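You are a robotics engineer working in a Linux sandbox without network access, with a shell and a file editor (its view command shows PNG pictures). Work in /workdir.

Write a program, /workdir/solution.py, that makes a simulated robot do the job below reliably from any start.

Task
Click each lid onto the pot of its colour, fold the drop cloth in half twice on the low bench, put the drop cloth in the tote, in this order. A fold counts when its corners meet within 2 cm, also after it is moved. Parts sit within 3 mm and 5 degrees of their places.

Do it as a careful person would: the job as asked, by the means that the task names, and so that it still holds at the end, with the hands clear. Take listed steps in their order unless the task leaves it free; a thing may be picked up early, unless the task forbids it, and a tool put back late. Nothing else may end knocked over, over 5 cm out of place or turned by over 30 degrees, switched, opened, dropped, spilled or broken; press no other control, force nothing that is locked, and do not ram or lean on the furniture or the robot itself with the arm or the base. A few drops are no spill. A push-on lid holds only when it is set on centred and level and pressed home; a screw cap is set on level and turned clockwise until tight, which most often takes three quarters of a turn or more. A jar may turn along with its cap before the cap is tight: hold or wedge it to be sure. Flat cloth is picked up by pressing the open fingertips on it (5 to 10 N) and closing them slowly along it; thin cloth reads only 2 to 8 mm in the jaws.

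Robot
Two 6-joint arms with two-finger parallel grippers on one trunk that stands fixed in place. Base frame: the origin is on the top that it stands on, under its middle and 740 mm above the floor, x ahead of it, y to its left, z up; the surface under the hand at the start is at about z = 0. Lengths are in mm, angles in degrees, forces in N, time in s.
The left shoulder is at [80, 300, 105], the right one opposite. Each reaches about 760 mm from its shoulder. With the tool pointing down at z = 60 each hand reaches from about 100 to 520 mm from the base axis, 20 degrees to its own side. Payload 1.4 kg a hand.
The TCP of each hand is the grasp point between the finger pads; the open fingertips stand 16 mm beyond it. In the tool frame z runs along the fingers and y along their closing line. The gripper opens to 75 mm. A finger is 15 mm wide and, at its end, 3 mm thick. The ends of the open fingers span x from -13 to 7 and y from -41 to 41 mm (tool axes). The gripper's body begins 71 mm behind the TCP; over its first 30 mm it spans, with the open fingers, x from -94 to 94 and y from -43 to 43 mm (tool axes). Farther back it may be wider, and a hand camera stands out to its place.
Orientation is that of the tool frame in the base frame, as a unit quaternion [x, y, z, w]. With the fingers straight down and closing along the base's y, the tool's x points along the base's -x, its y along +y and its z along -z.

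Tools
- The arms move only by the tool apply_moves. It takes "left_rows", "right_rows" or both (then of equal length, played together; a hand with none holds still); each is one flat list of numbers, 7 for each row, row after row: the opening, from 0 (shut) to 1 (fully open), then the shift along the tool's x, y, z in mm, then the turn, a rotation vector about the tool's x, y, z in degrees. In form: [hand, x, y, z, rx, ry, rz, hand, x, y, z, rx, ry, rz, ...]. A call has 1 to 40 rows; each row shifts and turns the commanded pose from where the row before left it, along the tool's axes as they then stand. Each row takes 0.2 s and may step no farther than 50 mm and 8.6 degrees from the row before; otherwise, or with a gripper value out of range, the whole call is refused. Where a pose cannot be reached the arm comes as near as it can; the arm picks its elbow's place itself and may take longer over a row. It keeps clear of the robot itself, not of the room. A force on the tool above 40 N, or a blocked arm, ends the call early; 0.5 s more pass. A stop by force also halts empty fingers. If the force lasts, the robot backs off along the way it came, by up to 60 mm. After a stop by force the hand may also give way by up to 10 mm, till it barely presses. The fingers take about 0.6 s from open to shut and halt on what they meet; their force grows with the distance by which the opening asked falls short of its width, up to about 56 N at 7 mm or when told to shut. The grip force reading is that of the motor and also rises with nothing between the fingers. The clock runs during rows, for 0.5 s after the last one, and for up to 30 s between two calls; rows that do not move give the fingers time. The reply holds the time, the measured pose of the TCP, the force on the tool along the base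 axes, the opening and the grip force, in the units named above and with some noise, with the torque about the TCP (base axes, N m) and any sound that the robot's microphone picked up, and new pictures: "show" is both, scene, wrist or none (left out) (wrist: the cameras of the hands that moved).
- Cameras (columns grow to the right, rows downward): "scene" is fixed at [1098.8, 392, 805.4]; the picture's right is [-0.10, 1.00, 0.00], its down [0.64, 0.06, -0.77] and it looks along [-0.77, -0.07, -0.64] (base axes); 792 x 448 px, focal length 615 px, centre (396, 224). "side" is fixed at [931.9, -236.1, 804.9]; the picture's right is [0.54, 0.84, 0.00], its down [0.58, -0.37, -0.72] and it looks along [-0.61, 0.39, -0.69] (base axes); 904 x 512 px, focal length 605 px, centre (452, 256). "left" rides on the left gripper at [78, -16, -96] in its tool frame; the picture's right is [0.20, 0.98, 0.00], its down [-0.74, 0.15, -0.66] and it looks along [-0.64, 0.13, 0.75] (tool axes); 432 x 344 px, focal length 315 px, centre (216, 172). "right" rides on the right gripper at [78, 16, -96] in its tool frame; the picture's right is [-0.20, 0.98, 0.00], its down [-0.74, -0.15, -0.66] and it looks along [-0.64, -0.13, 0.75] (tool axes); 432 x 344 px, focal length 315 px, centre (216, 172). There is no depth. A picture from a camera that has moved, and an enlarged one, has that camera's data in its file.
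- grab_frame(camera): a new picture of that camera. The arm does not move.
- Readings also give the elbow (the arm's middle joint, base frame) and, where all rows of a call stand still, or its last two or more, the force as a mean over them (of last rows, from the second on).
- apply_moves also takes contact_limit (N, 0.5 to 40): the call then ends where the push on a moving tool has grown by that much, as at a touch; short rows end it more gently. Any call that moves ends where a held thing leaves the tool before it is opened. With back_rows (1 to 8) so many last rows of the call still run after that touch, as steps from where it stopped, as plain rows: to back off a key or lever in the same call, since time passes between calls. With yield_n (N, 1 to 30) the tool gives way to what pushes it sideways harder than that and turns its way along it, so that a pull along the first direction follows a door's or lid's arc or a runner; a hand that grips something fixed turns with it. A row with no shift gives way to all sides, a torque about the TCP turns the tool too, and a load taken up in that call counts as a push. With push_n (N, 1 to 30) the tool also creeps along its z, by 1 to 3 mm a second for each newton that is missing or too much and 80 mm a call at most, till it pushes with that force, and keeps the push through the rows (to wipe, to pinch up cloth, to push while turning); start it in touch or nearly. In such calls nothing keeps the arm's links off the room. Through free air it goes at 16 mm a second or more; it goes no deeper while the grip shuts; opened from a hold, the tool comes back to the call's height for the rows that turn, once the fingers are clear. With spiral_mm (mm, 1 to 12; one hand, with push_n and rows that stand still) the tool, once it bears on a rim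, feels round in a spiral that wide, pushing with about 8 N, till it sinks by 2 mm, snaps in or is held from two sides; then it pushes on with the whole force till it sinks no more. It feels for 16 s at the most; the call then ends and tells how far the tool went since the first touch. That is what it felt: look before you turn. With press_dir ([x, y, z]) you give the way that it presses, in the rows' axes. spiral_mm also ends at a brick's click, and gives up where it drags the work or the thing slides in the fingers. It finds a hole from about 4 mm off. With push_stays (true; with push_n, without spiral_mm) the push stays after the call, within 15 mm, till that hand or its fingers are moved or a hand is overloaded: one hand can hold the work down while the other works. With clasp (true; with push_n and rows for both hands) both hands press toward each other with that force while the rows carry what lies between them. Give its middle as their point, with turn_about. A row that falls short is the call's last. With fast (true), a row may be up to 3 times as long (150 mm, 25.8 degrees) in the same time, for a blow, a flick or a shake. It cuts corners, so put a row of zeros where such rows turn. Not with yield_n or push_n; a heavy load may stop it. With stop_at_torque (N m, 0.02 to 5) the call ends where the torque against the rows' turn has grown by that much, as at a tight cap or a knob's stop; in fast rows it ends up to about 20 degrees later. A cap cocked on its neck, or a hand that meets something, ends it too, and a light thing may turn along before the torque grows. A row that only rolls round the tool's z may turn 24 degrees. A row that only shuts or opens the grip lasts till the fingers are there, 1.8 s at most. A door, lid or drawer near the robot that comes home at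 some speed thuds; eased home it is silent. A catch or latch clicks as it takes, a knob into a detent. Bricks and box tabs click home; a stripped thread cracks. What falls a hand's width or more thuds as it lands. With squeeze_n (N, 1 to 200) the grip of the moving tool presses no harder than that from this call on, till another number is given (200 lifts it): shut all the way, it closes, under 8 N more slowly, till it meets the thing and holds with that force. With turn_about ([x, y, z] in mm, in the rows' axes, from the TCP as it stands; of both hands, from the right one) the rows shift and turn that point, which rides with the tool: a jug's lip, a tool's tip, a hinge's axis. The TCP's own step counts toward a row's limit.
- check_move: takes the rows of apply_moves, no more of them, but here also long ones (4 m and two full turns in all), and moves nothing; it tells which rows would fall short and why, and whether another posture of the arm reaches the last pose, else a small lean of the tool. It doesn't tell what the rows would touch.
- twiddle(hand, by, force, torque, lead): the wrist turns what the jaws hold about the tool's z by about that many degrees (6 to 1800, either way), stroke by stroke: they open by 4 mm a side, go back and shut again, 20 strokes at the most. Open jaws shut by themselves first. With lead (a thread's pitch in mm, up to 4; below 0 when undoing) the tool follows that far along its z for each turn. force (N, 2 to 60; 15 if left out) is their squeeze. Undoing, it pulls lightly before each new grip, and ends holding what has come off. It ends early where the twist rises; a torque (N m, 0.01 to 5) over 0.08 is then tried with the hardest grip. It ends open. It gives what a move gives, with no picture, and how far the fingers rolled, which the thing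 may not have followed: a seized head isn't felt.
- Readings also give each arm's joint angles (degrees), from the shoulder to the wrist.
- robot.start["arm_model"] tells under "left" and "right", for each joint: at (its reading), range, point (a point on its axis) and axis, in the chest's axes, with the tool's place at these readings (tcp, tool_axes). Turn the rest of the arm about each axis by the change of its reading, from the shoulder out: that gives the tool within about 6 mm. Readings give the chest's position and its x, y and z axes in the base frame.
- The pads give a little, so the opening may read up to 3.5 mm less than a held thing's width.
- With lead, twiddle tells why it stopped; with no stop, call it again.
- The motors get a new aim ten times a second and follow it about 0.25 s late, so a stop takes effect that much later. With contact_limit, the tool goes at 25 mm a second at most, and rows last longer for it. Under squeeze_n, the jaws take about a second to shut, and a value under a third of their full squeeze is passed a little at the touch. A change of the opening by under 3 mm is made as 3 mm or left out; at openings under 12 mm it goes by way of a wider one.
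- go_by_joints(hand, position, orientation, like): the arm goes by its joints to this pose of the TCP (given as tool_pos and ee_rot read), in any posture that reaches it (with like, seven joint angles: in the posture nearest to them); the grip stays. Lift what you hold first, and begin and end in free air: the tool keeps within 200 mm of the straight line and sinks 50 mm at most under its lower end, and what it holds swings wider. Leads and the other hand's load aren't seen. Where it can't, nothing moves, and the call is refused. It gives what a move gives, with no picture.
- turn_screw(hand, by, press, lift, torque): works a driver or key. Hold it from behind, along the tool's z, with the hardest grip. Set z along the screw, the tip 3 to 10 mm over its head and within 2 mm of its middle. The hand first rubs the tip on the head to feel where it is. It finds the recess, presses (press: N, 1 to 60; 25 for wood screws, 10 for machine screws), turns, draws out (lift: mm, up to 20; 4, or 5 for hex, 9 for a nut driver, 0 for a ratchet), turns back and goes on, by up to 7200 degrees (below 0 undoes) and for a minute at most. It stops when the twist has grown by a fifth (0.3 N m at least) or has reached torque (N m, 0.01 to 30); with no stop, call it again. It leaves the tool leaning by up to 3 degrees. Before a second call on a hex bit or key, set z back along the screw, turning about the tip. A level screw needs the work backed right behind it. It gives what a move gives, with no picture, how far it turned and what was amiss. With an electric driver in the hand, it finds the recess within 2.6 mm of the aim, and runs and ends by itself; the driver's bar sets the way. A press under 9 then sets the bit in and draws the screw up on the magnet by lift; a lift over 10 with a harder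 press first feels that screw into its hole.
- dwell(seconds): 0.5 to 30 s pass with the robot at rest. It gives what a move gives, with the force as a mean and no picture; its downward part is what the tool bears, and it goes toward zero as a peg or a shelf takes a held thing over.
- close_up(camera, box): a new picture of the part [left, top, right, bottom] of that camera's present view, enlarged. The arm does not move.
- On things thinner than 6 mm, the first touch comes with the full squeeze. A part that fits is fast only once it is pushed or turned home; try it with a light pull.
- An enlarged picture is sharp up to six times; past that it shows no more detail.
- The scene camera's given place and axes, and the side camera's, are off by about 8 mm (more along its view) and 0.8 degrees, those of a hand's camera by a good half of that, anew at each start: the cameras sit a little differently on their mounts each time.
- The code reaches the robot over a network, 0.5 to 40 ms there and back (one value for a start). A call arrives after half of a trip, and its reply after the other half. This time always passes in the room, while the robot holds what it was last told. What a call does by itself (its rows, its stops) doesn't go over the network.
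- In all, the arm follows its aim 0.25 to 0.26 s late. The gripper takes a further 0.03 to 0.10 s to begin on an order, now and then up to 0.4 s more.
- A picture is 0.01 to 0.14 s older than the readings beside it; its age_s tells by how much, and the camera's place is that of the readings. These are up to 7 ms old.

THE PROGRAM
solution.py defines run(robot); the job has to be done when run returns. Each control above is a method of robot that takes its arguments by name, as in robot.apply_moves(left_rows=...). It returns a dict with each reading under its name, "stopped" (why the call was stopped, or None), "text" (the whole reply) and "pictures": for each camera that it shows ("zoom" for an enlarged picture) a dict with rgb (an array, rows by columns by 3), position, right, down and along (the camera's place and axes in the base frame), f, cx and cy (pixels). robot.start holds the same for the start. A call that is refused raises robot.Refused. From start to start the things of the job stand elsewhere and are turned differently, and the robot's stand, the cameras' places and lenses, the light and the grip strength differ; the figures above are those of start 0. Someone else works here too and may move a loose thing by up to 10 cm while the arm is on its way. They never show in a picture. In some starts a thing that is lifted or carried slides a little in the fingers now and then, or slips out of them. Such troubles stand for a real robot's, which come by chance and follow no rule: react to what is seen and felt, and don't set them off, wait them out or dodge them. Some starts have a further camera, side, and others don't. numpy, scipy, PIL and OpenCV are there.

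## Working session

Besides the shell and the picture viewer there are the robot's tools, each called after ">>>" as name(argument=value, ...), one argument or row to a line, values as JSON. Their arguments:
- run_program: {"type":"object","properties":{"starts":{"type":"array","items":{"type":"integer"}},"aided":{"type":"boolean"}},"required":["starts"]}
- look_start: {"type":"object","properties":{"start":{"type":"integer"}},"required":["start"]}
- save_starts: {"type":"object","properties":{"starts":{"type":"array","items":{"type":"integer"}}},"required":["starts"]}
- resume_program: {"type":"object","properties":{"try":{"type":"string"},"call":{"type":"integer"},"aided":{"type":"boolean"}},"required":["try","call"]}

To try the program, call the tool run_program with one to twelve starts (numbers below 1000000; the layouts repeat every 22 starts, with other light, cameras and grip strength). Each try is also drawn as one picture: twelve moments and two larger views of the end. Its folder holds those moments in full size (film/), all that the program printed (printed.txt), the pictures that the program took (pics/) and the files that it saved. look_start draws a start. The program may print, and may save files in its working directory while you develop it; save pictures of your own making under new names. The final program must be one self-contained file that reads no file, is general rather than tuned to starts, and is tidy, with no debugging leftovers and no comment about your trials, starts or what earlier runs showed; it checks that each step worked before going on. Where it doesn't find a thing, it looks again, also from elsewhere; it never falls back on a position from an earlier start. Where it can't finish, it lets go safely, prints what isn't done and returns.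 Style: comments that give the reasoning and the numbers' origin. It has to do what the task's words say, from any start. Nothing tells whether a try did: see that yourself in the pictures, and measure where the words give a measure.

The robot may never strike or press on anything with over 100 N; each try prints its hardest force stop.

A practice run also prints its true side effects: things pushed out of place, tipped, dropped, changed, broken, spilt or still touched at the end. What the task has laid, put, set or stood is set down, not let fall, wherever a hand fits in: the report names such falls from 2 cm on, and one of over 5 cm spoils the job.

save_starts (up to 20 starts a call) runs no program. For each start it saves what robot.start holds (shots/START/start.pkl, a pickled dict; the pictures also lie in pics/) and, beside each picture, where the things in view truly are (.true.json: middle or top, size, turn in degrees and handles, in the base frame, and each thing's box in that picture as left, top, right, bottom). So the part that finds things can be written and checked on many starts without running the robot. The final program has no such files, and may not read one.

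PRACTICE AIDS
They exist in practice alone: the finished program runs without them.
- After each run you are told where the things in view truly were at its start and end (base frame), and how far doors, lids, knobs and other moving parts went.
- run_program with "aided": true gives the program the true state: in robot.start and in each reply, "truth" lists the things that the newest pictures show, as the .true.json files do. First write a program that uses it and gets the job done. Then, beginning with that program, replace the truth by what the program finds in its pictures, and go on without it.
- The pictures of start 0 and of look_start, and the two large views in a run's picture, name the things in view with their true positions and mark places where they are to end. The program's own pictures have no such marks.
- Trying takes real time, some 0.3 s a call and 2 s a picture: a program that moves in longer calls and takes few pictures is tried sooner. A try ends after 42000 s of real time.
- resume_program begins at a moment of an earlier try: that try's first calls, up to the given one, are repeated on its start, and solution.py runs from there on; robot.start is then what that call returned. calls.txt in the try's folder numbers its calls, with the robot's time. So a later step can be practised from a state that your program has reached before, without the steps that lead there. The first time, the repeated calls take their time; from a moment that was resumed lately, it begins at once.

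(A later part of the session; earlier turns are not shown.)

```bash
cd /workdir; cat src/j_stow.py src/z_run.py exp/lab_nip.py exp/lab_twist.py exp/util.py | cut -c1-190
```

```text
# ----------------------------------------------------------------------------
# Stowing: only one arm reaches into the tote. Hung from one hand the layers would fan out,
# so the hand drags the cloth over the rim, where friction keeps them together.
# ----------------------------------------------------------------------------

# The fingertips' ways in the tote's axes: along its length, toward its far wall, and up. They are
# low, or the side corners would hang and tuck under. The last legs swing the cloth round, till its
# long side lies along the tote's. Led by the fold's end, the open corners run 150 mm to the side
# and must still cross the near wall; led by the centre, they trail and need a wider swing.
WAY_BY_FOLD_END = ((-5, -150, 80), (3, -80, 72), (18, 0, 55), (55, 62, 35), (118, 78, 25))
WAY_BY_CENTRE = ((-45, -145, 82), (-45, -60, 74), (-25, 66, 52), (45, 80, 36), (118, 80, 26))
HITCH = 180.0  # dragged by a corner, the cloth turns like a trailer of this length


class Stower(Folder):
    def plan_drag(self, arm, stops, trail):
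        """Postures for these stops. The hand turns along with the cloth, which at first trails
        at this heading."""
        tail, tip, postures = arm.tip + HITCH * along(trail), arm.tip, [arm.q]
        for stop in stops:
            for tip in np.linspace(tip, stop, 10):
                tail = tip + HITCH * unit(at_height(tail - tip, 0))
            postures.append(self.upright(arm, stop, heading(tail - tip) + arm.hold.yaw, postures[-1]))
        return postures

    def cloth_on_rim(self):
        """How long a part of the tote's rim shows its colour to no fixed camera."""
        tote, middle = self.tote, Tote.HALF - Tote.WALL / 2
        turning = np.array([(1, 1), (-1, 1), (-1, -1), (1, -1), (1, 1)]) * middle
        rim = tote.place + np.c_[through(turning, 25), np.full(100, Tote.HEIGHT)] @ tote.axes.T
        seen, blue = np.zeros((2, 100), bool)
        for shot in self.fixed_shots(box_corners(tote.place + 30 * UP, [220, 200, 30])):
            keep(self, shot, 'rim')
            near = rim[:, None] + np.vstack([4 * RING[::12], 9 * RING[::12], -8 * UP])
            seen |= shot.sees(rim)
            blue |= shot.sees(rim) & (shot.sample(shot.scores["blue"], near).max(1) > 0.4)
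        note('rim', seen.sum(), np.flatnonzero(seen & ~blue))
        return (seen & ~blue).mean() * 4 * middle.sum()

    def strain_of_stow(self, arm, lower):
        """The leading corner may lie 20 mm farther out, or 10 mm nearer the tote, than it seems."""
        corner, pinch, _ = self.plan_stow(lower)
        return self.strain_at_bench(arm, pinch.place(corner) + 20 * unit(corner.place - arm.base),
                                    corner.inward + np.pi, 20, opening=pinch.opening, alone=True
                                    )[0][0] + shortfall(self.room(corner.place), 45, 20) / 3

    def draw_in(self, lower, taker):
        """The near hand presses on the cloth and slides it to where the taker reaches it."""
        def shifted(shift):
            return {arm: Corner(corner.place + shift, corner.inward) for arm, corner in lower.items()}

        arm, (frame, width) = self.near, self.frame_of(lower)
        outline = frame(*grid(np.array([0, -WIDTH / 2]), np.array([0, width])))
        shift = min((length * way for length in (50, 85, 120) for way in RING[::3]), key=lambda shift: (
            self.strain_of_stow(taker, shifted(shift)) + norm(shift) / 25
            + shortfall(self.room(outline + shift), 30, -np.inf).sum() / 3))
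        place = outline.mean(0) + 55 * unit(shift)  # ahead of the middle, so that it does not turn
        tool = self.plan_touch(arm, place, heading(place - arm.base), opening=40)
        self.set_jaws({arm: 40})
        self.among(self.drapes(35), lambda: self.travel(arm, arm.for_tip(place + 42 * UP, tool)))
        # The arm gives 3 mm to the newton, so this presses with about 6 N and lags by 25 mm.
        for stop in (-12 * UP, shift + 25 * unit(shift) - 12 * UP, shift + 60 * UP):
            self.straight(arm, place + stop - tool @ TIP, tool, speed=60, rest=1)
            note('slide', shift, arm.tip, self.reply[arm.name + '_force'])
        self.among(self.drapes(50), lambda: self.park(outline + shift, [arm]))
        return shifted(shift)

    def plan_stow(self, lower):
        """Of the two closed corners, the one that points at the tote leads: a pinch there need
        not get every layer, since the folds join them. Gives it, its pinch and the hand's stops."""
        tote, (frame, width) = self.tote, self.frame_of(lower)
        if along(frame.yaw) @ (tote.place - frame(0)) > 0:
            corner, pinch, way = lower[self.far], scoop(26, np.pi), WAY_BY_FOLD_END
        else:
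            corner = Corner(frame(-WIDTH / 2), self.inward(self.far, frame))
            pinch, way = scoop(20, np.pi), WAY_BY_CENTRE
        signs = np.sign([tote.axes[:, 0] @ (frame(0) - frame(0, width)),
                         tote.axes[:, 1] @ (tote.place - corner.place), 1])
        stops = at_height(tote.place, 0) + way * signs @ tote.axes.T
        # The first pull keeps within 60 degrees of the corner's own way, or it would fold it over.
        off = np.clip(wrap(heading(stops[0] - corner.place) - corner.inward - np.pi), -60 * DEG, 60 * DEG)
        first = pinch.place(corner) - 50 * along(corner.inward + off)
        first[2] = np.clip(120 - self.room(first), 25, 85)
        return corner, pinch, [first, *stops]

    def stow(self, lower):
        """Whether the cloth has come to lie within the tote's walls."""
        self.look_for_tote()
        tote = self.tote
        arm = min(self.arms, key=lambda arm: norm(arm.base - tote.place))
        if self.strain_of_stow(arm, lower) > 22:
            lower = self.draw_in(lower, arm)
        corner, pinch, stops = self.plan_stow(lower)
        corner = self.take_stack(arm, corner, pinch, layered=True, spread=20)
        see(self, 'scooped')
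        postures = self.plan_drag(arm, stops, corner.inward)
        for k in range(1, len(postures)):
            path = through(postures[k - 1:k + 1], 12)
            note('clear', self.clearance(arm, path, touch=30).min())
            if not self.follow({arm: path}, 90, rest=1):
                raise Trouble(f"the cloth was not carried through: {self.stop}")
            see(self, 'stow %d' % k)
        # Raising the hand draws the cloth's tail in.
        for up in (100, 130):
            if self.cloth_on_rim() > 25:
                high = self.upright(arm, at_height(arm.tip, up), yaw_of(arm.pose[1]), arm.q)
                self.follow({arm: through([arm.q, high, arm.q], 12)}, 90, rest=1)
                see(self, 'drawn')
        self.lift_off([arm])
        self.carry({arm: [at_height(arm.tip - 30 * unit(at_height(arm.tip - arm.base, 0)), 130)]})
        self.among(self.drapes(70), lambda: self.park(square_round(tote.place, 150, 100, 30), [arm]))
        see(self, 'stowed')
        return self.cloth_on_rim() <= 25


# ----------------------------------------------------------------------------
# The job
# ----------------------------------------------------------------------------

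PATIENCE = 1700.0  # s on the robot's clock, after which the cloth gets no new attempt


def put_cloth_away(worker):
    """Gives what could not be done. After a setback the cloth is taken up as it lies."""
    for attempt in itertools.count(1):
        try:
            if not any(arm.hold for arm in worker.arms):
                worker.look_for_tote()
            inside = worker.stow(worker.fold_again(worker.fold_once()))
            return [] if inside else ["the cloth hangs over the tote's rim"]
        except SETBACKS as trouble:
            note('TROUBLE', trouble, '' if isinstance(trouble, Trouble) else traceback.format_exc())
            see(worker, 'trouble')
            last = worker.reply["clock"] > PATIENCE or attempt > 40
            with suppress(*SETBACKS):
                worker.regroup(last)
            if last:
                return [f"the cloth is not folded and stowed: {trouble}"]


def run(robot):
    worker = Stower(robot)
    worker.survey()
    undone = worker.fit_lids()
    save(worker, 'lids')
    undone += put_cloth_away(worker)
    print("Not done: " + "; ".join(undone) if undone else "Done.")
def setup(robot,run='085_start19',name='short'):
    m=load(robot,run,Stower,name);m.take(robot.start)
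    for a in m.arms: a.wound=np.zeros(6)
    return m
def put(m):
    frame=m.plan_fold();frame.origin=frame(15)
    lower=m.double_over(frame,WIDTH,m.strain_at_edge,both_ways=True)
    f,width=m.frame_of(lower)
    m.carry_edge(f,width,m.span_of(width),[(130,80),(145,30)],speed=130)
    m.let_go(m.arms,45)
    return frame,lower
def mknip(side,inner,follow,tilt,outer=9):
    o=inner+outer;i=inner-o/2
    return Pinch(i,o,i+follow*o/2,side*90*DEG,tilt*DEG)
def trial(m,lower,ps):
    f,width=m.frame_of(lower)
    for arm in (m.far,m.near):
        note('TRIAL',arm.name,ps)
        lower[arm]=m.take_stack(arm,lower[arm],mknip(f.side,*ps),spread=15,both_ways=True,fence=m.fence(arm,f,width-20))
    start={a:at_height(a.tip,0) for a in m.arms}
    m.carry({a:[start[a]+110*UP+50*along(f.yaw)] for a in m.arms})
    m.carry({a:[start[a]+30*UP+10*along(f.yaw),start[a]+7*UP] for a in m.arms},speed=90,rest=1)
    for a in m.arms: see(m,'down',a,lower[a])
    m.lift_off(m.arms)
    for a in m.arms: see(m,'rel',a,lower[a])
def square(m,arm,corner,top,low,layers=2,force=4,more=3,**options):
    m.hand_shot(arm);c=truth_corners(m);d=at_height(c[top]-c[low],0)
    off=np.clip(wrap(heading(d)-corner.inward),-45*DEG,45*DEG);w=along(corner.inward+off);n=d@w
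    note('SQUARE',arm.name,'d',d@turn(2,corner.inward),'n',n)
    if n<5: return
    o=n+30;p=Pinch(o/2-2,o,0,90*DEG,np.arctan(1.5*layers/o))
    tool,chart=m.approach(arm,Corner(corner.place,corner.inward+off),p,spread=15,both_ways=True,**options)
    seen=chart.stack(corner,30) or corner;see(m,'before',arm,seen,False)
    tool=from_rotvec(np.cross(w,UP)*p.tilt)@tool
    m.press_on(arm,p.place(Corner(seen.place,heading(w))),tool,force);see(m,'pressed',arm,seen)
    y=at_height(tool[:,1],0);y*=np.sign(y@w)
    m.draw_finger(arm,-(n+more)*y);see(m,'drawn',arm,seen)
    m.bear(arm,0*UP,2);m.dip(arm,-40);see(m,'after',arm,seen)
def fold1(m):
    frame=m.plan_fold();frame.origin=frame(15)
    lower=m.double_over(frame,WIDTH,m.strain_at_edge,both_ways=True)
    width=m.change_ends(lower)
    lower=m.double_over(frame,width,m.strain_of_both_folds)
    m.set_down_on(lower);see(m,'folded')
    for a in m.arms: see(m,'rel',a,lower[a])
    m.pat(lower);see(m,'patted')
    return lower
def spread(m):
    c=truth_corners(m);d=c[:,None]-c;return 'MAX %.0f xy %.0f'%(norm(d).max(),norm(d[...,:2]).max())
def drag(m,arm,stops,yaws=None,speed=90):
    tail,tip=arm.tip+170*along(yaw_of(arm.pose[1])-arm.hold.yaw),arm.tip
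    for k,stop in enumerate(stops):
        for tip in np.linspace(tip,stop,10): tail=tip+170*unit(at_height(tail-tip,0))
        yaw=heading(tail-tip)+arm.hold.yaw if yaws is None else yaws[k]*DEG
        q=m.upright(arm,tip,yaw,arm.q);path=through([arm.q,q],12)
        m.follow({arm:path},speed,rest=1);see(m,'s%d'%k);note(spread(m),'tip',tip,'yaw %.0f want %.0f'%(yaw_of(arm.pose[1])/DEG,wrap(yaw)/DEG),'clear %.0f'%m.clearance(arm,path,touch=30).min
def finish(m,arm):
    m.lift_off([arm]);m.follow({arm:joint_line(arm.q,m.upright(arm,at_height(arm.tip,130),yaw_of(arm.pose[1]),arm.q))})
    m.among(m.drapes(50),lambda:m.park(m.tote.place[None],[arm]));see(m,'end');note(spread(m))
def setup(robot,run='062_start4'):
    m=load(robot,run,Stower,'twice');m.take(robot.start)
    frame,width=m.frame_of(m.lower);note(frame.origin,frame.yaw/DEG,width,frame.side)
    u=m.tote.axes[:,0]*np.sign(m.tote.axes[0,0]);v=np.cross(UP,u)
    m.among(m.drapes(50),lambda:m.park(frame(0)[None],[m.right]))
    return m,frame,width,lambda p,q,z:at_height(m.tote.place,z)+p*u+q*v
def wide(m,a,c,inset,opening,yaw=0,force=8,tilt=0):
    p=Pinch(inset,opening,inset,yaw*DEG,tilt*DEG);tool,chart=m.approach(a,c,p,spread=10,both_ways=True)
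    tool=from_rotvec(np.cross(along(c.inward),UP)*p.tilt)@tool
    m.squeeze_on(a,p.place(c)+3*UP,tool,force);a.hold=Hold(a,c,p);keep(m,m.hand_shot(a),'shut');see(m,'shut');note(spread(m),'o',a.opening)
def iron(m,a,shift,opening=70,force=5):
    m.dip(a,a.tip[2]-6);rest=a.aim;m.bear(a,-force*UP,rest)
    step=np.r_[np.linalg.solve(a.jacobian(a.q,a.tip)[:,:3],shift),0,0,0];t=np.linspace(0,1,9)[1:]
    m.send({a:a.aim+t[:,None]*step},{a:t*opening/JAW});m.bear(a,0*UP,rest+step,2);a.hold=None
    keep(m,m.hand_shot(a),'ironed');note(spread(m))
    m.follow({a:a.inverse(*pose_line(a.pose,(a.pose[0]+80*UP,a.pose[1]),12))},80)
    m.among(m.drapes(50),lambda:m.park(m.tote.place[None],[a]));see(m,'end');note(spread(m))

def twist(m,a,start,goal,angle,deep=-6):
    yaws=heading(start-a.base)-angle/2+np.linspace(0,1,25)*angle
    tools=tool_axes(yaws);tips=np.linspace(start,goal,25)+deep*UP
    m.set_jaws({a:JAW})
    m.among(m.drapes(35),lambda:m.travel(a,a.for_tip(start+42*UP,tools[0])))
    m.straight(a,tips[0]-tools[0]@TIP,tools[0],speed=60,rest=1);note('press',a.tip,m.reply[a.name+'_force'])
    path=a.for_tip(tips,tools)
    for part in (path[:13],path[12:]):
        m.follow({a:np.vstack([a.q,part[1:]])},100,rest=1);note('press',a.tip,m.reply[a.name+'_force']);see(m,'tw');note(spread(m))
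    m.straight(a,a.pose[0]+50*UP,speed=80)
def cstow(m,c,way,T):
    a=m.left
    c=m.take_stack(a,c,scoop(20,np.pi),layered=True,spread=20);see(m,'scooped');note(spread(m))
    postures=m.plan_drag(a,[T(*w) for w in way],c.inward)
    for k in range(1,len(postures)):
        m.follow({a:through(postures[k-1:k+1],12)},90,rest=1);see(m,'stow %d'%k);note(spread(m))
    finish(m,a)
CLOSE=[True]
def V(*a): return np.array(a,float)
def truth_corners(m): return np.array([t for t in m.robot.truth if t['name']=='drop cloth'][0]['own_corners'])
def see(m,text,arm=None,corner=None,shoot=True):
    if arm:
        if not (m.robot.truth and CLOSE[0]): return
        if shoot: keep(m,m.hand_shot(arm),text)
        c=truth_corners(m);R=turn(2,corner.inward);ks=np.flatnonzero(norm(c-corner.place)<70)
        return note('  #',text,arm.name,'tip',(arm.tip-corner.place)@R,'o',arm.opening,{int(k):((c[k]-corner.place)@R).round().astype(int).tolist() for k in ks})
    if not m.robot.truth: return note('##',text,'t=%.0f'%m.reply['clock'])
    t=[]
    for s in m.fixed_shots():
        keep(m,s,text);t=[t for t in m.robot.truth if t['name']=='drop cloth'] or t
    if not t: note('##',text,'not in view');return
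    c=np.array(t[0]['own_corners'])
    note('##',text,'t=%.0f'%m.reply['clock'],c.astype(int).tolist(),'sides',norm(c-np.roll(c,-1,0)).astype(int),[(a.name[0],int(norm(c-a.tip).argmin()),int(norm(c-a.tip).min()),a.opening,'F'
```

```bash
cd /workdir; sed -n 1,290p src/h_spread.py | cut -c1-170
```

```text
# ----------------------------------------------------------------------------
# Spreading the crumpled cloth: getting the two corners of a short edge in hand
# ----------------------------------------------------------------------------

LENGTH, WIDTH = 500.0, 350.0  # the cloth's sides
LONG, SHORT = LENGTH - 20, WIDTH - 20  # what is left of them between two pinches
DIAGONAL = np.hypot(LONG, SHORT)
# A hanging corner tucks itself under unless it is dragged from its first touch: the hands go
# 1.6 times as far ahead as they sink. These are the ends of their way: ahead of where the corner
# comes to lie, and up from where it just touches the bench.
FLAP_WAY = ((-100, 32), (125, -108))
GENTLY = (3, 6)  # easing out over a whole swing of the cloth leaves it hanging still
ALOFT = 540.0  # held this high, a long edge hangs clear of the pots
# How a hand may face where only the hold matters.
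ANY_SCOOP, ANY_NIP = {"spread": 45, "both_ways": True}, {"spread": 25, "both_ways": True}


class Pinch:
    """A way to pinch a corner. The middle of the open fingertips comes down at inset along its
    bisector; let go, the corner comes to lie at held from them."""

    def __init__(self, inset, opening, held, yaw=0.0, tilt=0.0):
        self.inset, self.opening, self.held, self.yaw, self.tilt = inset, opening, held, yaw, tilt

    def place(self, corner):
        return corner.place + self.inset * along(corner.inward)


def scoop(inset, yaw=0.0):
    """The fingertips stand on the bench to both sides of the corner. That gets all that lies
    there, but can crush a single corner for good."""
    return Pinch(inset, 2 * inset + 17, inset, yaw)


def nip(layers, side):
    """One fingertip stands on the cloth, 32 mm in and higher by its thickness; the other pushes
    the corner up to it. Such a corner drops flat again."""
    return Pinch(11.5, 41, 19, side * 90 * DEG, layers * 2 * DEG)


class Hold:
    """How a hand has pinched a corner, relative to the corner's bisector. A pinch cannot turn
    over, so only one of the corner's edges can run to the other hand without a twist. The hold
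    is fit if that one is known to be the short edge."""

    def __init__(self, arm, corner, pinch):
        self.neat, self.fit = corner.flat, False
        self.inset = np.array([pinch.held, (arm.tip - corner.place) @ along(corner.inward + np.pi / 2), 0])
        self.yaw = wrap(yaw_of(arm.pose[1]) - corner.inward)
        self.setbacks = 0


class Frames:
    """Places on the bench with a way ahead; across runs from the far arm's side to the near
    arm's. Indexing picks some of them."""

    def __init__(self, origin, yaw, side):
        self.origin, self.yaw, self.side = origin, yaw, side

    def __getitem__(self, index):
        return Frames(self.origin[index], self.yaw[index], self.side)

    def __call__(self, ahead, across=0.0, up=0.0):
        ahead, across, up = (np.asarray(length)[..., None] for length in (ahead, across, up))
        return (self.origin + ahead * along(self.yaw)
                + across * self.side * along(self.yaw + np.pi / 2) + up * UP)

    def measure(self, place):
        """How far ahead and across a place lies."""
        return ((place - self.origin) @ turn(2, self.yaw))[:2] * [1, self.side]


def cheapest(frames, rough, finer, finest):
    """The frame with the least sum of three costs. Each thins out the field for the next,
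    dearer one; the last takes it a thousand at a time."""
    total = rough(frames)
    frames, total = frames[np.isfinite(total)], total[np.isfinite(total)]
    total = total + finer(frames)
    order, least, best = np.argsort(total), np.inf, None
    for first in range(0, len(order), 1000):
        part = order[first:first + 1000]
        if total[part[0]] + 4 >= least:
            break
        costs = total[part] + finest(frames[part])
        if costs.min() < least:
            least, best = costs.min(), frames[part[costs.argmin()]]
    if not best:
        raise Trouble("the arms find no room for the cloth")
    note('frame', best.origin, best.yaw / DEG, 'cost', least)
    return best


def outermost(places, way):
    """The tip of a patch of cloth in this direction, taken as a corner."""
    tip = places[(places @ way).argmax()]
    near = places[norm(places - tip) < 35]
    return Corner(tip, heading(unit(near.mean(0) - tip) - 0.4 * way))


class Spreader(Hands):
    # The cloth is worked on between board and tote. The arm next to that place is called the
    # near one; the far one only just gets there.
    @cached_property
    def middle(self):
        return at_height((self.board + self.tote.place) / 2, 0)

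    @cached_property
    def near(self):
        return min(self.arms, key=lambda arm: norm(arm.base - self.middle))

    @property
    def far(self):
        return self.other(self.near)

    def look_for_tote(self):
        """Looks where the tote was seen, or else over the whole bench."""
        for anew in (not self.tote, True):
            around = densest(self.fixed_shots(), ("blue",), 90) if anew else self.tote.place
            self.among([Layer(100)], lambda: self.park(square_round(around, 150, 100, 30)))
            if self.find_tote(around):
                return
        raise Trouble("the tote is not in sight")

    def frames(self, yaws, step=20.0):
        x, y, yaw = grid(np.arange(130, 620, step), self.middle[1] + np.arange(-400, 401, step),
                         yaws * DEG)
        return Frames(np.c_[x, y, 0 * x], yaw, self.near.side)

    def chart(self, shot, centre, half=150, step=1.25):
        keep(self, shot)
        return Chart(shot, at_height(centre, 0), half, self.room, step)

    def drapes(self, height):
        return [Layer(height)] + [Drape(arm.tip) for arm in self.arms if arm.hold]

    # -- taking hold and letting go -------------------------------------------

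    def approach(self, arm, corner, pinch, **options):
        """Brings the open fingers over a corner. Gives their attitude and the close view."""
        place = pinch.place(corner)
        tool = self.plan_touch(arm, place, corner.inward + pinch.yaw, opening=pinch.opening, **options)
        self.set_jaws({arm: pinch.opening}, 2)
        hover = place + 42 * tool[:, 2] / tool[2, 2]  # back along the fingers, the corner stays in view
        self.among(self.drapes(35), lambda: self.travel(arm, arm.for_tip(hover, tool)))
        return tool, self.chart(self.hand_shot(arm), corner.place, 80, 0.75)

    def close_on(self, arm, corner, pinch, tool):
        note('pinch', arm.name, corner, 'yaw', yaw_of(tool) / DEG, 'lean', np.arccos(-tool[2, 2]) / DEG)
        place = pinch.place(corner)
        tool = from_rotvec(np.cross(along(corner.inward), UP) * pinch.tilt) @ tool
        if (self.room_for_fingers(place, tool, arm.opening) > 8 and self.press_on(arm, place, tool, 7)
                and self.shut_on_cloth(arm, 7)):
            arm.hold = Hold(arm, corner, pinch)
            see(self, 'shut', arm, corner)
        else:
            self.let_go([arm])
        return arm.hold is not None

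    def take_end(self, arm, end):
        """Pinches an end of the cloth, whatever its shape; after a miss, farther in."""
        if end.flat and self.try_corner(arm, end):
            return
        for deeper in (0, 25):
            tool, chart = self.approach(arm, end, scoop(20), **ANY_SCOOP)
            seen = self.find_end(chart, end.place, end.inward, 30)
            if seen and (seen.flat or not end.flat):
                end = seen
            if deeper:
                end = Corner(end.place + deeper * along(end.inward), end.inward)
            if self.close_on(arm, end, scoop(20), tool):
                return
        raise Trouble("the fingers missed the cloth")

    def try_corner(self, arm, corner):
        """Nips a corner if it looks right from close by too. Gives it, or None."""
        pinch = nip(1, self.near.side * (1 if arm is self.near else -1))
        for _ in range(2):
            try:
                tool, chart = self.approach(arm, corner, pinch, **ANY_NIP)
            except Trouble as trouble:
                note('no approach', corner, trouble)
                return None
            corners = chart.corners(corner.place, 30, corner.inward, 32 * DEG)
            note('close', corners)
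            close = next((c for c in corners if c.flat or c.square and corner.flat), None)
            close = close or corner.flat and chart.stack(corner, 25)
            if not close:
                return None
            corner = close
            if self.close_on(arm, corner, pinch, tool):
                arm.hold.neat = True
                return corner
        return None

    def take_corner(self, arm, places, wanted=None):
        """Looks at these places in turn, and pinches the first flat corner that is wanted, or
        else another."""
        def candidates():
            others = []
            for place in places:
                self.set_jaws({arm: JAW})
                shot = self.look_at(arm, place, heading(place - arm.base), self.drapes(70), 300)
                corners = self.chart(shot, place, 180).corners(place, 160, 0, np.pi) if shot else []
                note('corners', arm.name, place, corners)
                for corner in corners:
                    if corner.likely and (not wanted or wanted(corner)):
                        yield corner
                    elif corner.likely:
                        others.append(corner)
            yield from sorted(others, key=lambda corner: not corner.flat)

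        tried = []
        for corner in candidates():
            if all(norm(corner.place - old.place) > 25 or corner.flat > old.flat for old in tried):
                tried.append(corner)
                taken = self.try_corner(arm, corner)
                if taken:
                    return taken
        return None

    def let_go(self, arms, height=110):
        self.set_jaws({arm: 45 for arm in arms})
        for arm in arms:
            arm.hold, arm.dropped = None, arm.tip
        self.carry({arm: [arm.tip + 15 * UP, at_height(arm.tip, max(arm.tip[2] + 20, height))]
                    for arm in arms}, speed=120)

    def put_down(self, arm):
        """Lowers what this hand holds onto free bench, and lets go."""
        other = self.other(arm)
        if not other.hold:
            self.among(self.drapes(100), lambda: self.park(at_height(arm.tip, 0)[None], [other]))
        places = self.frames(np.zeros(1)).origin
        cost = (norm(places - at_height(arm.tip, 0)) / 40
                + shortfall(self.room(places), 60 + arm.tip[2] / 4, 20) / 8)
        for up in (50, min(arm.tip[2], 450)):
            cost += self.strain_aloft(arm, places + up * UP)
        if other.hold:
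            cost += shortfall(norm((places - other.tip)[:, :2]), 280, 0) / 10
        for _ in range(3):
            place = places[cost.argmin()]
            cost += 20 * (norm(places - place) < 80)
            if arm.opening < 0.4 or arm.tip[2] < 70 and self.room(arm.tip) > 0:
                break
            with suppress(Trouble):
                high = max(arm.tip[2], 110)
                self.carry({arm: [at_height(arm.tip, high), at_height(place, high), place + 50 * UP]})
        with suppress(Trouble):
            self.let_go([arm])

    def regroup(self, last):
        """After a setback the better hold, if it is a true corner, is kept for the next attempt."""
        for arm in self.arms:
            if arm.opening < 0.4:
                arm.hold = None
        holders = [arm for arm in (self.near, self.far) if arm.hold]
        for arm in sorted(holders, key=lambda arm: (arm.hold.fit, arm.hold.neat)):
            arm.hold.setbacks += 1
            if last or self.other(arm).hold or not arm.hold.neat or arm.hold.setbacks > 2:
                self.put_down(arm)

    # -- the cloth as it lies ---------------------------------------------------

    def find_cloth(self):
        """The places on the bench that the cloth covers."""
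        field = square_round(self.middle, 300, 60, 0)
        self.among([Layer(100)], lambda: self.park(field[self.room(field) > 0]))
        shots = self.fixed_shots(box_corners(self.middle + 30 * UP, [300, 400, 30]))
        places = cloth_places([self.chart(shot, self.middle, 440, 3) for shot in shots])
        centre = places.mean(0) if len(places) > 200 else self.middle
        radial = heading(centre - self.near.base)
        self.set_jaws({self.near: JAW})
        shots += [self.look_at(self.near, centre, radial + off * DEG, [Layer(100)], 460)
                  for off in (-60, 60)]
        return cloth_places([self.chart(shot, centre, 340, 2.5) for shot in shots if shot])

    def ends_for(self, arm, places):
        """The ends of this patch of cloth that the hand can take, the best first, with their
        costs. A thin end that sticks out is likely a single layer close to a corner."""
        centre, options = places.mean(0), []
        for way in RING[::2]:
            end = outermost(places, way)
            place = end.place + 20 * along(end.inward)
            # Behind the heap an end may be only its top; the end last held has led nowhere.
            cost = ((norm(places - end.place) < 70).sum() / 40 - norm(end.place - centre) / 20
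                    + 3 * way @ unit(centre - arm.base) + shortfall(self.room(place), 40, 15)
                    + shortfall(norm(end.place - arm.dropped), 130, 0) / 3
                    + self.strain_at_bench(arm, place, end.inward, opening=60, **ANY_SCOOP)[0][0] / 4)
```

```bash
cd /workdir; sed -n 291,530p src/h_spread.py | cut -c1-170; sh dev/ov.sh 085 | cut -c1-260
```

```text
            options.append((cost, end))
        ends = []
        for cost, end in sorted(options, key=lambda option: option[0]):
            if cost < np.inf and all(norm(end.place - other.place) > 110 for _, other in ends):
                ends.append((cost, end))
        return ends

    def take_any_end(self):
        """A hand takes a flat corner, or else some end; the near hand if it can."""
        places = self.find_cloth()
        if len(places) < 400:
            raise Trouble("the cloth is not in sight")
        for arm in sorted(self.arms, key=lambda arm: norm(arm.base - places.mean(0)) - 60 * (arm is self.near)):
            ends = [end for _, end in self.ends_for(arm, places)]
            if ends:
                self.among([Layer(100)], lambda: self.park(places[::200], [self.other(arm)]))
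            if self.take_corner(arm, [end.place for end in ends[:4]]):
                return
            for end in ends[:3]:
                with suppress(Trouble):
                    return self.take_end(arm, self.look_for_end(arm, end, 40) or end)
        raise Trouble("no end of the cloth is to be had")

    def find_end(self, chart, near, inward, reach):
        """The cloth's end that points against this heading: a flat corner, or just its tip."""
        places = cloth_places([chart])
        places = places[norm(places - near) < reach + 35]
        if len(places) * chart.step ** 2 < 300:
            return None
        tip = outermost(places, -along(inward))
        flat = [c for c in chart.corners(tip.place, 100, inward, 96 * DEG) if c.flat]
        return min(flat, key=lambda corner: norm(corner.place - tip.place), default=tip)

    def look_for_end(self, arm, expected, reach):
        """Follows the cloth's end with the camera, till it is in the middle of the view."""
        self.set_jaws({arm: JAW})
        end, place = None, expected.place
        for _ in range(3):
            shot = self.look_at(arm, place, expected.inward, self.drapes(60), 300)
            end = shot and self.find_end(self.chart(shot, place, 190), place, expected.inward, reach)
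            if not end or norm(end.place - place) < 50 or norm(end.place - expected.place) > 150:
                break
            place = end.place
        return end

    # -- the tail: the lowest point of hanging cloth is at or near a corner -----

    def plan_tail(self, holder, taker, length):
        def lying(f):
            return sum(shortfall(self.room(f(ahead)), 80, least) for ahead, least
                       in ((-60, 10), (0, 45), (150, -20))) / 10

        def holding(f):
            return (self.strain_aloft(holder, f(-70, 0, length + 20))
                    + self.strain_aloft(holder, f(240, 0, length - 190))
                    + np.abs(wrap(f.yaw - heading(f(0) - taker.base))) / (15 * DEG)
                    + shortfall(-norm(f(0) - at_height(taker.base, 0)), -480, -580) / 10)

        def taking(f):
            return sum(self.strain_at_bench(taker, f(ahead), f.yaw)[0] for ahead in (-30, 60)) / 2

        return cheapest(self.frames(np.arange(-90, 91, 15)), lying, holding, taking)

    def take_tail(self, holder):
        """Hangs the cloth from one hand and drags its tail onto the bench for the other. Gives
        about how much cloth is between them."""
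        taker = self.other(holder)
        length = DIAGONAL - 40 if holder.hold.neat else 480 if holder.opening < 3.3 else 380
        for _ in range(3):
            frame = self.plan_tail(holder, taker, length)
            self.among(self.drapes(100), lambda: self.park(frame(0)[None], [taker]))
            self.carry({holder: [holder.tip + 50 * UP, frame(-70, 0, min(length + 100, 570))]}, speed=220)
            self.shake(np.cross(UP, unit(at_height(holder.tip - holder.base, 0))))
            self.carry({holder: [frame(-70, 0, length + 20)]}, rest=8)
            self.carry({holder: [frame(90, 0, length - 75), frame(240, 0, length - 190)]}, speed=130)
            end = self.look_for_end(taker, Corner(frame(0), frame.yaw), 150)
            # A tail that has not touched the bench shows beyond the hand, or not at all.
            ahead = (end.place - frame(0)) @ along(frame.yaw) if end else 170
            length = np.clip(length - min(ahead, 170), 280, DIAGONAL)
            note('tail', frame(0), end, 'ahead', ahead, 'length', length)
            if ahead < 110:
                with suppress(Trouble):
                    self.take_end(taker, end)
                    return length
        raise Trouble("the cloth's tail is not to be had")

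    # -- two hands ------------------------------------------------------------

    def stretch(self, least):
        """Takes the hands apart in the air till the cloth holds them back, and shakes it out.
        Gives their distance."""
        far, near = self.far, self.near
        # Between the arms, and ahead enough for both to be at ease.
        frame = Frames(np.array([380, near.side * (250 - least) / 3, ALOFT]), 0.0, near.side)
        goals = {far: frame(0), near: frame(0, least)}
        self.carry({arm: [arm.tip + 45 * UP * (arm.tip[2] < 400), goal] for arm, goal in goals.items()},
                   {arm: tool_axes(heading(goal - arm.base)) for arm, goal in goals.items()},
                   speed=200, rest=1)
        self.shake(along(0.0))
        span = norm(near.tip - far.tip)
        while span < DIAGONAL:
            self.carry({near: [near.tip + frame(0, 24) - frame(0)]}, speed=90, rest=1)
            gain, span = norm(near.tip - far.tip) - span, norm(near.tip - far.tip)
            if gain < 13:
                break
        self.carry({near: [near.tip + frame(0, -50) - frame(0)]})
        self.shake(along(0.0))
        return span

    def shake(self, way):
        """Swings the cloth to and fro near its own pace of about once a second. That throws
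        off a flap that hangs over the held edge."""
        beats, aims = np.array([1, 0, -1, 0] * 3 + [0] * 4), {}
        for arm in (arm for arm in self.arms if arm.hold):
            strokes = {0: np.zeros(6)}
            for beat in (1, -1):
                q = arm.q
                for reach in np.arange(1, 6) * 22:
                    farther = posture(arm, arm.tip + beat * reach * way, arm.pose[1], q)
                    if np.abs(farther - arm.q).max() > 28 * DEG or not self.is_free(arm, farther)[0]:
                        break
                    q = farther
                strokes[beat] = q - arm.q
            aims[arm] = [arm.aim + strokes[beat] for beat in beats]
            note('shake', arm.name, [int(norm(arm.forward(arm.q + strokes[b])[0] - arm.pose[0])) for b in (1, -1)])
        self.send(aims, fast=True)
        if any(arm.opening < 0.4 for arm in aims):
            raise Trouble("the cloth has slipped out")

    def plan_flap(self, taker, holds, inward):
        """The origin is where the corner comes to lie; inward is its bisector in the frame."""
        def lying(f):
            clear = sum(shortfall(self.room(f(*at)), wanted, least) for at, wanted, least in (
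                ((-90, 0), 40, 5), ((0, 0), 90, 45), ((80, -70), 40, -10), ((80, 70), 40, -10)))
            # Where it hangs at first, the cloth has to keep off the trunk and the arms' feet.
            line = np.linspace(*(across for across, _ in holds.values()), 3)
            return (clear + sum(shortfall(f(FLAP_WAY[0][0], at)[:, 0], 190, 110)
                                + shortfall(self.from_front(f(200, at)), 50, -np.inf) / 4 for at in line)) / 8

        def holding(f):
            return sum(self.strain_aloft(arm, f(ahead, across, max(up + rise, 50)))
                       for arm, (across, up) in holds.items() for ahead, rise in FLAP_WAY
                       ) + shortfall(-norm(f(0) - at_height(taker.base, 0)), -460, -580) / 12

        def taking(f):
            return sum(self.strain_at_bench(taker, f(*at), f.yaw + f.side * inward + np.pi / 2, 15, True, 41)[0]
                       for at in ((-30, 0), (45, 40), (45, -40))) / 3

        return cheapest(self.frames(np.arange(-40, 41, 10)), lying, holding, taking)

    def way_to_rest(self, arm, frame, across):
        """Lays the hand's end of the cloth down beyond the flap, if need be on pots or tote."""
        ahead, share, up = grid(np.arange(120, 301, 20), [1, 0.85, 0.7, 0.55], [50, 105, 140])
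        places = frame(ahead, share * across, up)
        cost = (self.strain_aloft(arm, places) + up / 30 + 10 * (1 - share)
                + np.abs(ahead - 110 - 0.5 * arm.tip[2]) / 25
                + shortfall(self.from_front(places), 60, -np.inf) / 8
                + np.where(up < 100, shortfall(self.room(places), 60, 30) / 8, 0))
        place = places[cost.argmin()]
        high = max(place[2], min(arm.tip[2], 105))
        stops = [at_height(place, high), place]
        return [at_height(arm.tip, high), *stops] if arm.tip[2] < high - 20 else stops

    def regrip(self, taker, holds, inward, wanted):
        """Drags a hanging corner onto the bench, where it lies flat; one hand lets go and takes
        it. holds: how far across and up from that corner each hand is."""
        frame = self.plan_flap(taker, holds, inward)
        (back, high), (ahead, low) = FLAP_WAY
        above = np.clip(ALOFT - max(up for _, up in holds.values()), high, high + 50)
        self.carry({arm: [frame(back, across, up + above)] for arm, (across, up) in holds.items()},
                   speed=200, rest=2, ease=GENTLY)
        see(self, 'hang')
        self.carry({arm: [frame(back + 1, across, up + high), frame(ahead, across, max(up + low, 50))]
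                    for arm, (across, up) in holds.items()}, speed=170)
        self.carry({arm: self.way_to_rest(arm, frame, across) for arm, (across, _) in holds.items()
                    if arm is taker or arm.tip[2] > 230})
        see(self, 'flaps')
        self.let_go([taker])
        toward = np.sign(holds[taker][0] - holds[self.other(taker)][0])
        places = [frame(-25), frame(80, -70 * toward), frame(0, 110 * toward), frame(-90, -50 * toward),
                  frame(60, 210 * toward)]
        corner = self.take_corner(taker, places, lambda corner: wanted(corner, frame))
        if not corner:
            raise Trouble("no corner of the cloth lies flat")
        note('landed', (corner.place - frame(0)) @ turn(2, frame.yaw), wanted(corner, frame))
        return wanted(corner, frame)

    def take_flap(self, taker, span, edge):
        """One hand takes the corner that a short edge joins to the other hand's. That edge hangs
        at right angles to a held long edge, else at the angle that the span leaves it. Raising
        the taker lifts the other corners off the bench, and brings the far hand nearer."""
        keeper, way = self.other(taker), 1 if taker is self.near else -1
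        if edge and span < LONG + 10:
            angle, tilt, length = 90 * DEG, 20 * DEG, SHORT - 11
        else:
            angle = np.arccos(np.clip(SHORT / (span + 30), SHORT / DIAGONAL, 0.77))
            tilt, length = (8 if taker is self.near else 20) * DEG, SHORT - 25  # a round ridge
        holds = {keeper: length * np.array([-way * np.cos(angle - tilt), np.sin(angle - tilt)])}
        holds[taker] = holds[keeper] + max(span - 25, 230) * np.array([way * np.cos(tilt), np.sin(tilt)])
        self.regrip(taker, holds, way * (angle - tilt - 45 * DEG), lambda corner, frame: (
            norm(corner.place - taker.dropped) > 110 and norm(corner.place - keeper.tip) < SHORT + 25))

    def take_lower_corner(self, taker, span):
        """A fit hand changes to the corner at the end of its long edge. Laid down, that one shows
        its other face, so the new hold is fit as well, and diagonal to the other hand's."""
        way, fit = 1 if taker is self.far else -1, taker.hold.fit
        holds = {taker: (0, LONG - 11), self.other(taker): (way * max(span - 15, 230), LONG - 11)}
        meant = self.regrip(taker, holds, way * 45 * DEG,
                            lambda corner, frame: norm(corner.place - frame(20)) < 130)
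        taker.hold.fit = fit and meant

    def take_short_edge(self):
        """From the cloth as it lies or is held to its hanging untwisted by a short edge. A hand
        that takes a short edge's other end is fit by that; the hand that waits is not changed."""
        far, near = self.far, self.near
        if not (far.hold or near.hold):
            self.take_any_end()
            see(self, 'end')
        least, fresh = 250, None
        if not (far.hold and near.hold):
            least = np.clip(self.take_tail(near if near.hold else far) - 130, 230, 450)
            see(self, 'tail %d' % least)
        for _ in range(7):
            span = self.stretch(least)
            short = span < SHORT + 50
            if short and fresh:
                fresh.hold.fit = True
            see(self, 'span %d' % span)
            fit = [arm for arm in (near, far) if arm.hold.fit]
            if short and len(fit) == 2:
                return
            if short:
                self.take_lower_corner(fit[0] if fit else near, span)
                fresh = None
            else:
                edge, fresh = fresh is not None, far if near.hold.fit else near
                self.take_flap(fresh, span, edge)
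            least = np.clip(norm(near.tip - far.tip) - 50, 250, 420)
        raise Trouble("the cloth does not open out")
== 085_start0: 76 end l2r|96 tail 343 l2r r0N|111 span 530 l2r r0N|141 span 329 l1F r0N|178 span 582 l2F r0N|209 span 334 l2F r3F|268 span 346 l2N r3N|303 span 587 l1N r3N|336 span 345 l2F r3N|383 span 588 l1F r3N|413 span 317 l1F r0F|450 !! the cloth was not 
== 085_start1: 86 end r2r|103 tail 326 l0r r2r|117 span 470 l0r r2r|149 span 285 l0r r1F|191 span 557 l0r r2F|215 !! no corner of the cloth lies flat |237 tail 450 l0r r2F|244 span 472 l0r r2F|284 span 318 l3F r2F|301 put |332 nipped l0F r1F|354 placed l0F r1F
== 085_start10: 84 end r0r|103 tail 230 l2N r0r|118 span 402 l2N r0r|145 !! no corner of the cloth lies flat |167 tail 450 l2N r0N|180 span 597 l2N r0N|212 span 354 l2N r3F|237 !! no corner of the cloth lies flat |259 tail 450 l2N r0r|271 span 563 l2N r0r|303 
== 085_start12: 76 end l2N|95 tail 450 l2N r0r|109 span 593 l2N r0r|158 span 425 l3N r0r|185 !! no corner of the cloth lies flat |226 end l0r|243 tail 346 l0r r2r|255 span 445 l0r r2r|297 span 424 l1N r2r|321 !! no corner of the cloth lies flat |354 end l3N|37
== 085_start13: 85 end l0r|102 tail 319 l0r r2r|113 span 412 l0r r2r|158 span 494 l1N r2r|203 span 481 l0N r2r|227 !! no corner of the cloth lies flat |269 end l2r|290 tail 358 l2r r0r|302 span 462 l2r r0r|333 span 358 l3F r0r|357 !! no corner of the cloth lie
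== 085_start14: 81 end r2r|102 tail 373 l0r r2r|112 span 438 l0r r2r|144 span 320 l0r r1F|168 !! no corner of the cloth lies flat |197 end r2N|216 tail 450 l0r r2N|229 span 579 l0r r2N|259 span 298 l0r r1F|300 span 574 l0r r2F|331 span 333 l3F r2F|367 put |395
== 085_start15: 102 end l2r|121 tail 346 l2r r0r|137 span 542 l2r r0r|167 span 322 l1F r0r|214 span 583 l2F r0r|244 span 333 l2F r3F|279 put |307 nipped l1F r0F|327 placed l1F r0F|331 folded |342 patted |383 side 233 l3r r0r|386 dragged l3r r0r|392 creep l3r r
== 085_start19: 84 end l0r|102 tail 273 l0r r2N|120 span 502 l0r r2N|151 span 334 l3F r2N|186 span 587 l0F r2N|216 span 324 l0F r1F|233 put |260 nipped l3F r2F|280 placed l3F r2F|284 folded |295 patted |322 side 221 l1r r2r|325 dragged l1r r2r|331 creep l1r r2
== 085_start3: 99 end l0r|126 tail 257 l0r r2N|142 span 459 l0r r2N|172 span 304 l3F r2N|210 span 585 l0F r2N|242 span 331 l0F r1F|259 put |287 nipped l3F r2F|307 placed l3F r2F|311 folded |322 patted |355 placed l2r|399 !! a corner of the cloth is not to be h
== 085_start5: 85 end r0r|103 tail 290 l2N r0r|123 span 572 l2N r0r|153 span 320 l2N r3F|177 !! no corner of the cloth lies flat |199 tail 450 l2N r0r|212 span 570 l2N r0r|244 span 345 l2N r3F|279 span 583 l2N r0F|310 span 315 l1F r0F|337 put |365 nipped l2F r
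== 085_start6: 83 end r2r|102 tail 408 l0r r2r|114 span 518 l0r r2r|157 span 401 l0r r3N|181 !! no corner of the cloth lies flat |210 end r1N|230 tail 441 l3r r1N|241 span 532 l3r r1N|269 span 246 l3r r2F|318 span 501 l3r r1N|362 span 421 l3r r0N|386 !! no cor
== 085_start7: 87 end l0N|115 tail 340 l0N r2r|124 span 393 l0N r2r|168 span 424 l1N r2r|192 !! no corner of the cloth lies flat |235 end l1r|253 tail 450 l1r r3r|260 span 461 l1r r2r|305 span 462 l0N r2r|332 !! no corner of the cloth lies flat |376 end l1r|39
```

```bash
cd /workdir; grep -n "class \|def " src/c_sight.py src/d_survey.py src/e_lids.py | cut -c1-130; sed -n '/^class Shot/,/^class Pot\|^class Thing/p' src/c_sight.py | head -130 | cut -c1-150
```

```text
src/c_sight.py:14:def colour_scores(rgb):
src/c_sight.py:23:def colour_tints(rgb):
src/c_sight.py:34:def shifts(directions):
src/c_sight.py:39:def turns(axes, points):
src/c_sight.py:44:class Shot(View):
src/c_sight.py:47:    def __init__(self, picture):
src/c_sight.py:52:    def scores(self):
src/c_sight.py:56:    def tints(self):
src/c_sight.py:60:    def hide(self, centres, radii, parts):
src/c_sight.py:70:    def sees(self, points):
src/c_sight.py:74:class FixedShot(Shot):
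src/c_sight.py:75:    def __init__(self, picture, errors, arms):
src/c_sight.py:83:    def update(self):
src/c_sight.py:90:class HandShot(Shot):
src/c_sight.py:94:    def __init__(self, picture, arm, other):
src/c_sight.py:107:    def update(self):
src/c_sight.py:120:class Body:
src/c_sight.py:123:    def __init__(self, colour, place, give, yaw=0.0):
src/c_sight.py:128:    def place(self):
src/c_sight.py:132:    def axes(self):
src/c_sight.py:136:    def twists(self):
src/c_sight.py:139:    def hides(self, points, eye):
src/c_sight.py:148:    def distance(self, points):
src/c_sight.py:153:    def arc(radius, z, chosen, up=0):
src/c_sight.py:163:class Lid(Body):
src/c_sight.py:168:    def settle(self):
src/c_sight.py:174:    def outline(self, eye):
src/c_sight.py:180:    def pattern(cls, towards):
src/c_sight.py:187:class Pot(Body):
src/c_sight.py:193:    def outline(self, eye):
src/c_sight.py:204:    def pattern(cls, towards):
src/c_sight.py:211:class Tote(Body):
src/c_sight.py:215:    def outline(self, eye):
src/c_sight.py:226:    def pattern(cls, towards):
src/c_sight.py:234:    def hides(self, points, eye):
src/c_sight.py:237:    def distance(self, points):
src/c_sight.py:247:def pattern_fit(shot, colour, kind, places, yaw=0.0):
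src/c_sight.py:256:class Sighting:
src/c_sight.py:259:    def __init__(self, shot, body, points, pixels, normals, noise=1.0):
src/c_sight.py:265:    def share(self):
src/c_sight.py:268:    def misfit(self):
src/c_sight.py:282:    def of_points(cls, shot, body, points, pixels, noise):
src/c_sight.py:287:def match_outline(shot, body, others, reach):
src/c_sight.py:306:    def profile(image, steps):
src/c_sight.py:329:def match_all(shot, bodies, reach, others=()):
src/c_sight.py:334:def adjust(sightings, unknowns, rounds=3):
src/c_sight.py:359:def lock_on(shot, bodies, unknowns, reach, others=()):
src/c_sight.py:367:def rough_shift(shot, bodies, reach):
src/d_survey.py:12:class Clutter:
src/d_survey.py:16:    def distance(points):
src/d_survey.py:20:class Fingers:
src/d_survey.py:23:    def __init__(self, shot):
src/d_survey.py:27:    def place(self):
src/d_survey.py:31:    def axes(self):
src/d_survey.py:35:    def twists(self):
src/d_survey.py:41:def sight_fingers(shots):
src/d_survey.py:66:def densest(shots, colours, size):
src/d_survey.py:78:def square_round(centre, half, step, z):
src/d_survey.py:83:def quality(sightings):
src/d_survey.py:93:def trace(shots, body, known, reach):
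src/d_survey.py:101:def seek(shots, colour, kind, places, known):
src/d_survey.py:128:def seek_tote(shot, around):
src/d_survey.py:139:class Surveyor(Mover):
src/d_survey.py:140:    def __init__(self, robot):
src/d_survey.py:153:    def bodies(self):
src/d_survey.py:159:    def fixed_shots(self, points=None):
src/d_survey.py:176:    def hand_shot(self, arm):
src/d_survey.py:182:    def blocked(self, arm, q, points):
src/d_survey.py:193:    def park(self, points, arms=None):
src/d_survey.py:211:    def refit(self, rounds=3):
src/d_survey.py:216:    def align(self, shot, reach, others=()):
src/d_survey.py:235:    def discover(self, shots, around, span=260):
src/d_survey.py:249:    def add_shot(self, shot, reach, around):
src/d_survey.py:258:    def viewpoints(self, arm, targets, count):
src/d_survey.py:284:    def calibrate(self, arm, board):
src/d_survey.py:304:    def rematch(self, shots):
src/d_survey.py:312:    def find_lids(self, shots):
src/d_survey.py:324:    def find_tote(self, around):
src/d_survey.py:340:    def survey(self):
src/d_survey.py:365:    def board_pose(self):
src/d_survey.py:375:    def look_again(self, arm):
src/e_lids.py:12:def lid_grip(foot, axes, yaw, lean):
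src/e_lids.py:19:class HeldLid(Lid):
src/e_lids.py:22:    def __init__(self, lid, arm):
src/e_lids.py:28:    def ride(self, shot):
src/e_lids.py:33:    def measure(self, shot):
src/e_lids.py:43:    def level_at(self, foot, yaw):
src/e_lids.py:50:class LidFitter(Surveyor):
src/e_lids.py:51:    def look_closely(self, arm, held=None):
src/e_lids.py:62:    def plan_lid(self, lid, pot, tried):
src/e_lids.py:90:    def pick_lid(self, arm, lid, yaw, lean):
src/e_lids.py:113:    def off_pot(self, arm, held, pot):
src/e_lids.py:127:    def dip(self, arm, depth):
src/e_lids.py:136:    def set_lid_on(self, arm, held, pot, yaw):
src/e_lids.py:154:    def press_home(self, arm, most):
src/e_lids.py:166:    def lid_on_pot(self, arm, pot):
src/e_lids.py:176:    def press_with_fingertips(self, arm, lid):
src/e_lids.py:188:    def fit_lid(self, colour, tried):
src/e_lids.py:215:    def carry_lid(self, arm, held, lid, pot, yaw):
src/e_lids.py:222:        def move(*poses):
src/e_lids.py:234:    def fit_lids(self):
class Shot(View):
    """A view that knows where the arms hide things."""

    def __init__(self, picture):
        super().__init__(picture)
        self.hidden = np.zeros(self.rgb.shape[:2], np.uint8)

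    @cached_property
    def scores(self):
        return colour_scores(self.rgb)

    @cached_property
    def tints(self):
        return {colour: tint + 0.04 * self.scores[colour]
                for colour, tint in colour_tints(self.rgb).items()}

    def hide(self, centres, radii, parts):
        depth = (centres - self.place) @ self.axes[2]
        rim = RING[::4] @ self.axes
        for part in parts:
            part = part[depth[part] > 15]
            if len(part):
                pixels = self.pixel(centres[part, None] + radii[part, None, None] * rim)
                pixels = np.clip(pixels, -9000, 9000).reshape(-1, 2).astype(np.int32)
                cv2.fillConvexPoly(self.hidden, cv2.convexHull(pixels), 1)

    def sees(self, points):
        return self.shows(points) & (self.sample(self.hidden, points) == 0)


class FixedShot(Shot):
    def __init__(self, picture, errors, arms):
        super().__init__(picture)
        self.errors = errors
        self.update()
        for arm in arms:
            centres, radii = arm.bulk(arm.q)
            self.hide(centres, radii + 12, ARM_PARTS)

    def update(self):
        (place, axes), error = self.told, self.errors.value
        self.place = place + error[:3] @ axes
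        self.axes = axes @ from_rotvec(error[3:] @ axes).T
        self.twists = {self.errors: np.hstack([shifts(axes), turns(axes, self.place)])}


class HandShot(Shot):
    # What the joints are off in one picture, beyond the arm's error model.
    PLAY = np.array([0.15, 0.06, 0.06, 0.08, 0.08, 0.08]) * DEG

    def __init__(self, picture, arm, other):
        super().__init__(picture)
        self.arm, self.reading, self.slack = arm, arm.reading.copy(), arm.slack
        self.opening = arm.opening
        self.play = Unknown(self.PLAY)
        place, tool = arm.forward(arm.reading)
        self.mount = (self.told[0] + arm.drift - place) @ tool, self.told[1] @ tool
        self.update()
        centres, radii = arm.bulk(arm.q, arm.opening)
        self.hide(centres, radii + arm.blur, ARM_PARTS[-2:])
        centres, radii = other.bulk(other.q)
        self.hide(centres, radii + 12, ARM_PARTS)

    def update(self):
        errors = self.arm.errors
        self.q = self.arm.true_angles(self.reading) - [self.slack, 0, 0, 0, 0, 0] + self.play.value
        points, axes, self.tool = self.arm.chain(self.q)
        self.tcp = points[6]
        self.place = self.tcp + self.tool @ (self.mount[0] + errors.value[12:15])
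        self.axes = self.mount[1] @ (self.tool @ from_rotvec(errors.value[15:18])).T
        joints = turns(axes, points[:6])
        self.twists = {self.play: joints, errors: np.hstack(
            [joints - shifts(self.arm.lever.T), joints * (self.reading - USUAL_POSTURE),
             shifts(self.tool.T), turns(self.tool.T, self.place), shifts(np.eye(3))])}


class Body:
    """A thing of one colour. Its pose is the middle of its foot and a rotation vector."""

    def __init__(self, colour, place, give, yaw=0.0):
        self.colour, self.yaw = colour, yaw
        self.pose = Unknown(give, np.r_[place, 0, 0, 0])

    @property
    def place(self):
        return self.pose.value[:3]

    @property
    def axes(self):
        return from_rotvec(self.pose.value[3:]) @ turn(2, self.yaw)

    @property
    def twists(self):
        return {self.pose: np.hstack([shifts(np.eye(3)), turns(np.eye(3), self.place)])}

    def hides(self, points, eye):
        """Whether the thing, taken as an upright cylinder, is in the way to the eye."""
        way = eye - points
        last = np.maximum((self.place[2] + self.HEIGHT + 1 - points[:, 2]) / way[:, 2], 0)
        first = np.clip((self.place[2] - 1 - points[:, 2]) / way[:, 2], 0, last)
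        nearest = ((self.place - points) * way)[:, :2].sum(1) / norm(way[:, :2]) ** 2
        passing = points + way * np.clip(nearest, first, last)[:, None]
        return (norm((passing - self.place)[:, :2]) < self.RADIUS + 2) & (last > 0)

    def distance(self, points):
        top = self.place[2] + self.HEIGHT + self.RADIUS * norm(self.axes[:2, 2])
        return post_distance(points, self.place, self.RADIUS, top)

    @staticmethod
    def arc(radius, z, chosen, up=0):
        """Points, tangents and the ways out of the colour, of part of a level circle."""
        ring = RING[chosen]
        return radius * ring + z * UP, np.cross(UP, ring), 0 * ring + up * UP if up else ring


# Sizes of the things, fitted to views from all round. Lids and pots stand on a board.
BOARD_TOP = 12.0


class Lid(Body):
    RADIUS, HEIGHT = 24.8, 13.0
    GIVE = [50, 50, 8, 12 * DEG, 12 * DEG, 1e-4]  # it may lean over the board's edge
    LEVELS = (BOARD_TOP, 0.0, 50.0)  # on the board, on the bench, on the pots

    def settle(self):
        """A lid that is nearly level at the board's height lies flat on it."""
        if abs(self.place[2] - BOARD_TOP) < 3 and norm(self.pose.value[3:]) < 11 * DEG:
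            self.pose.expected[2] = BOARD_TOP
            self.pose.give[2:5] = 0.3, 0.3 * DEG, 0.3 * DEG
```

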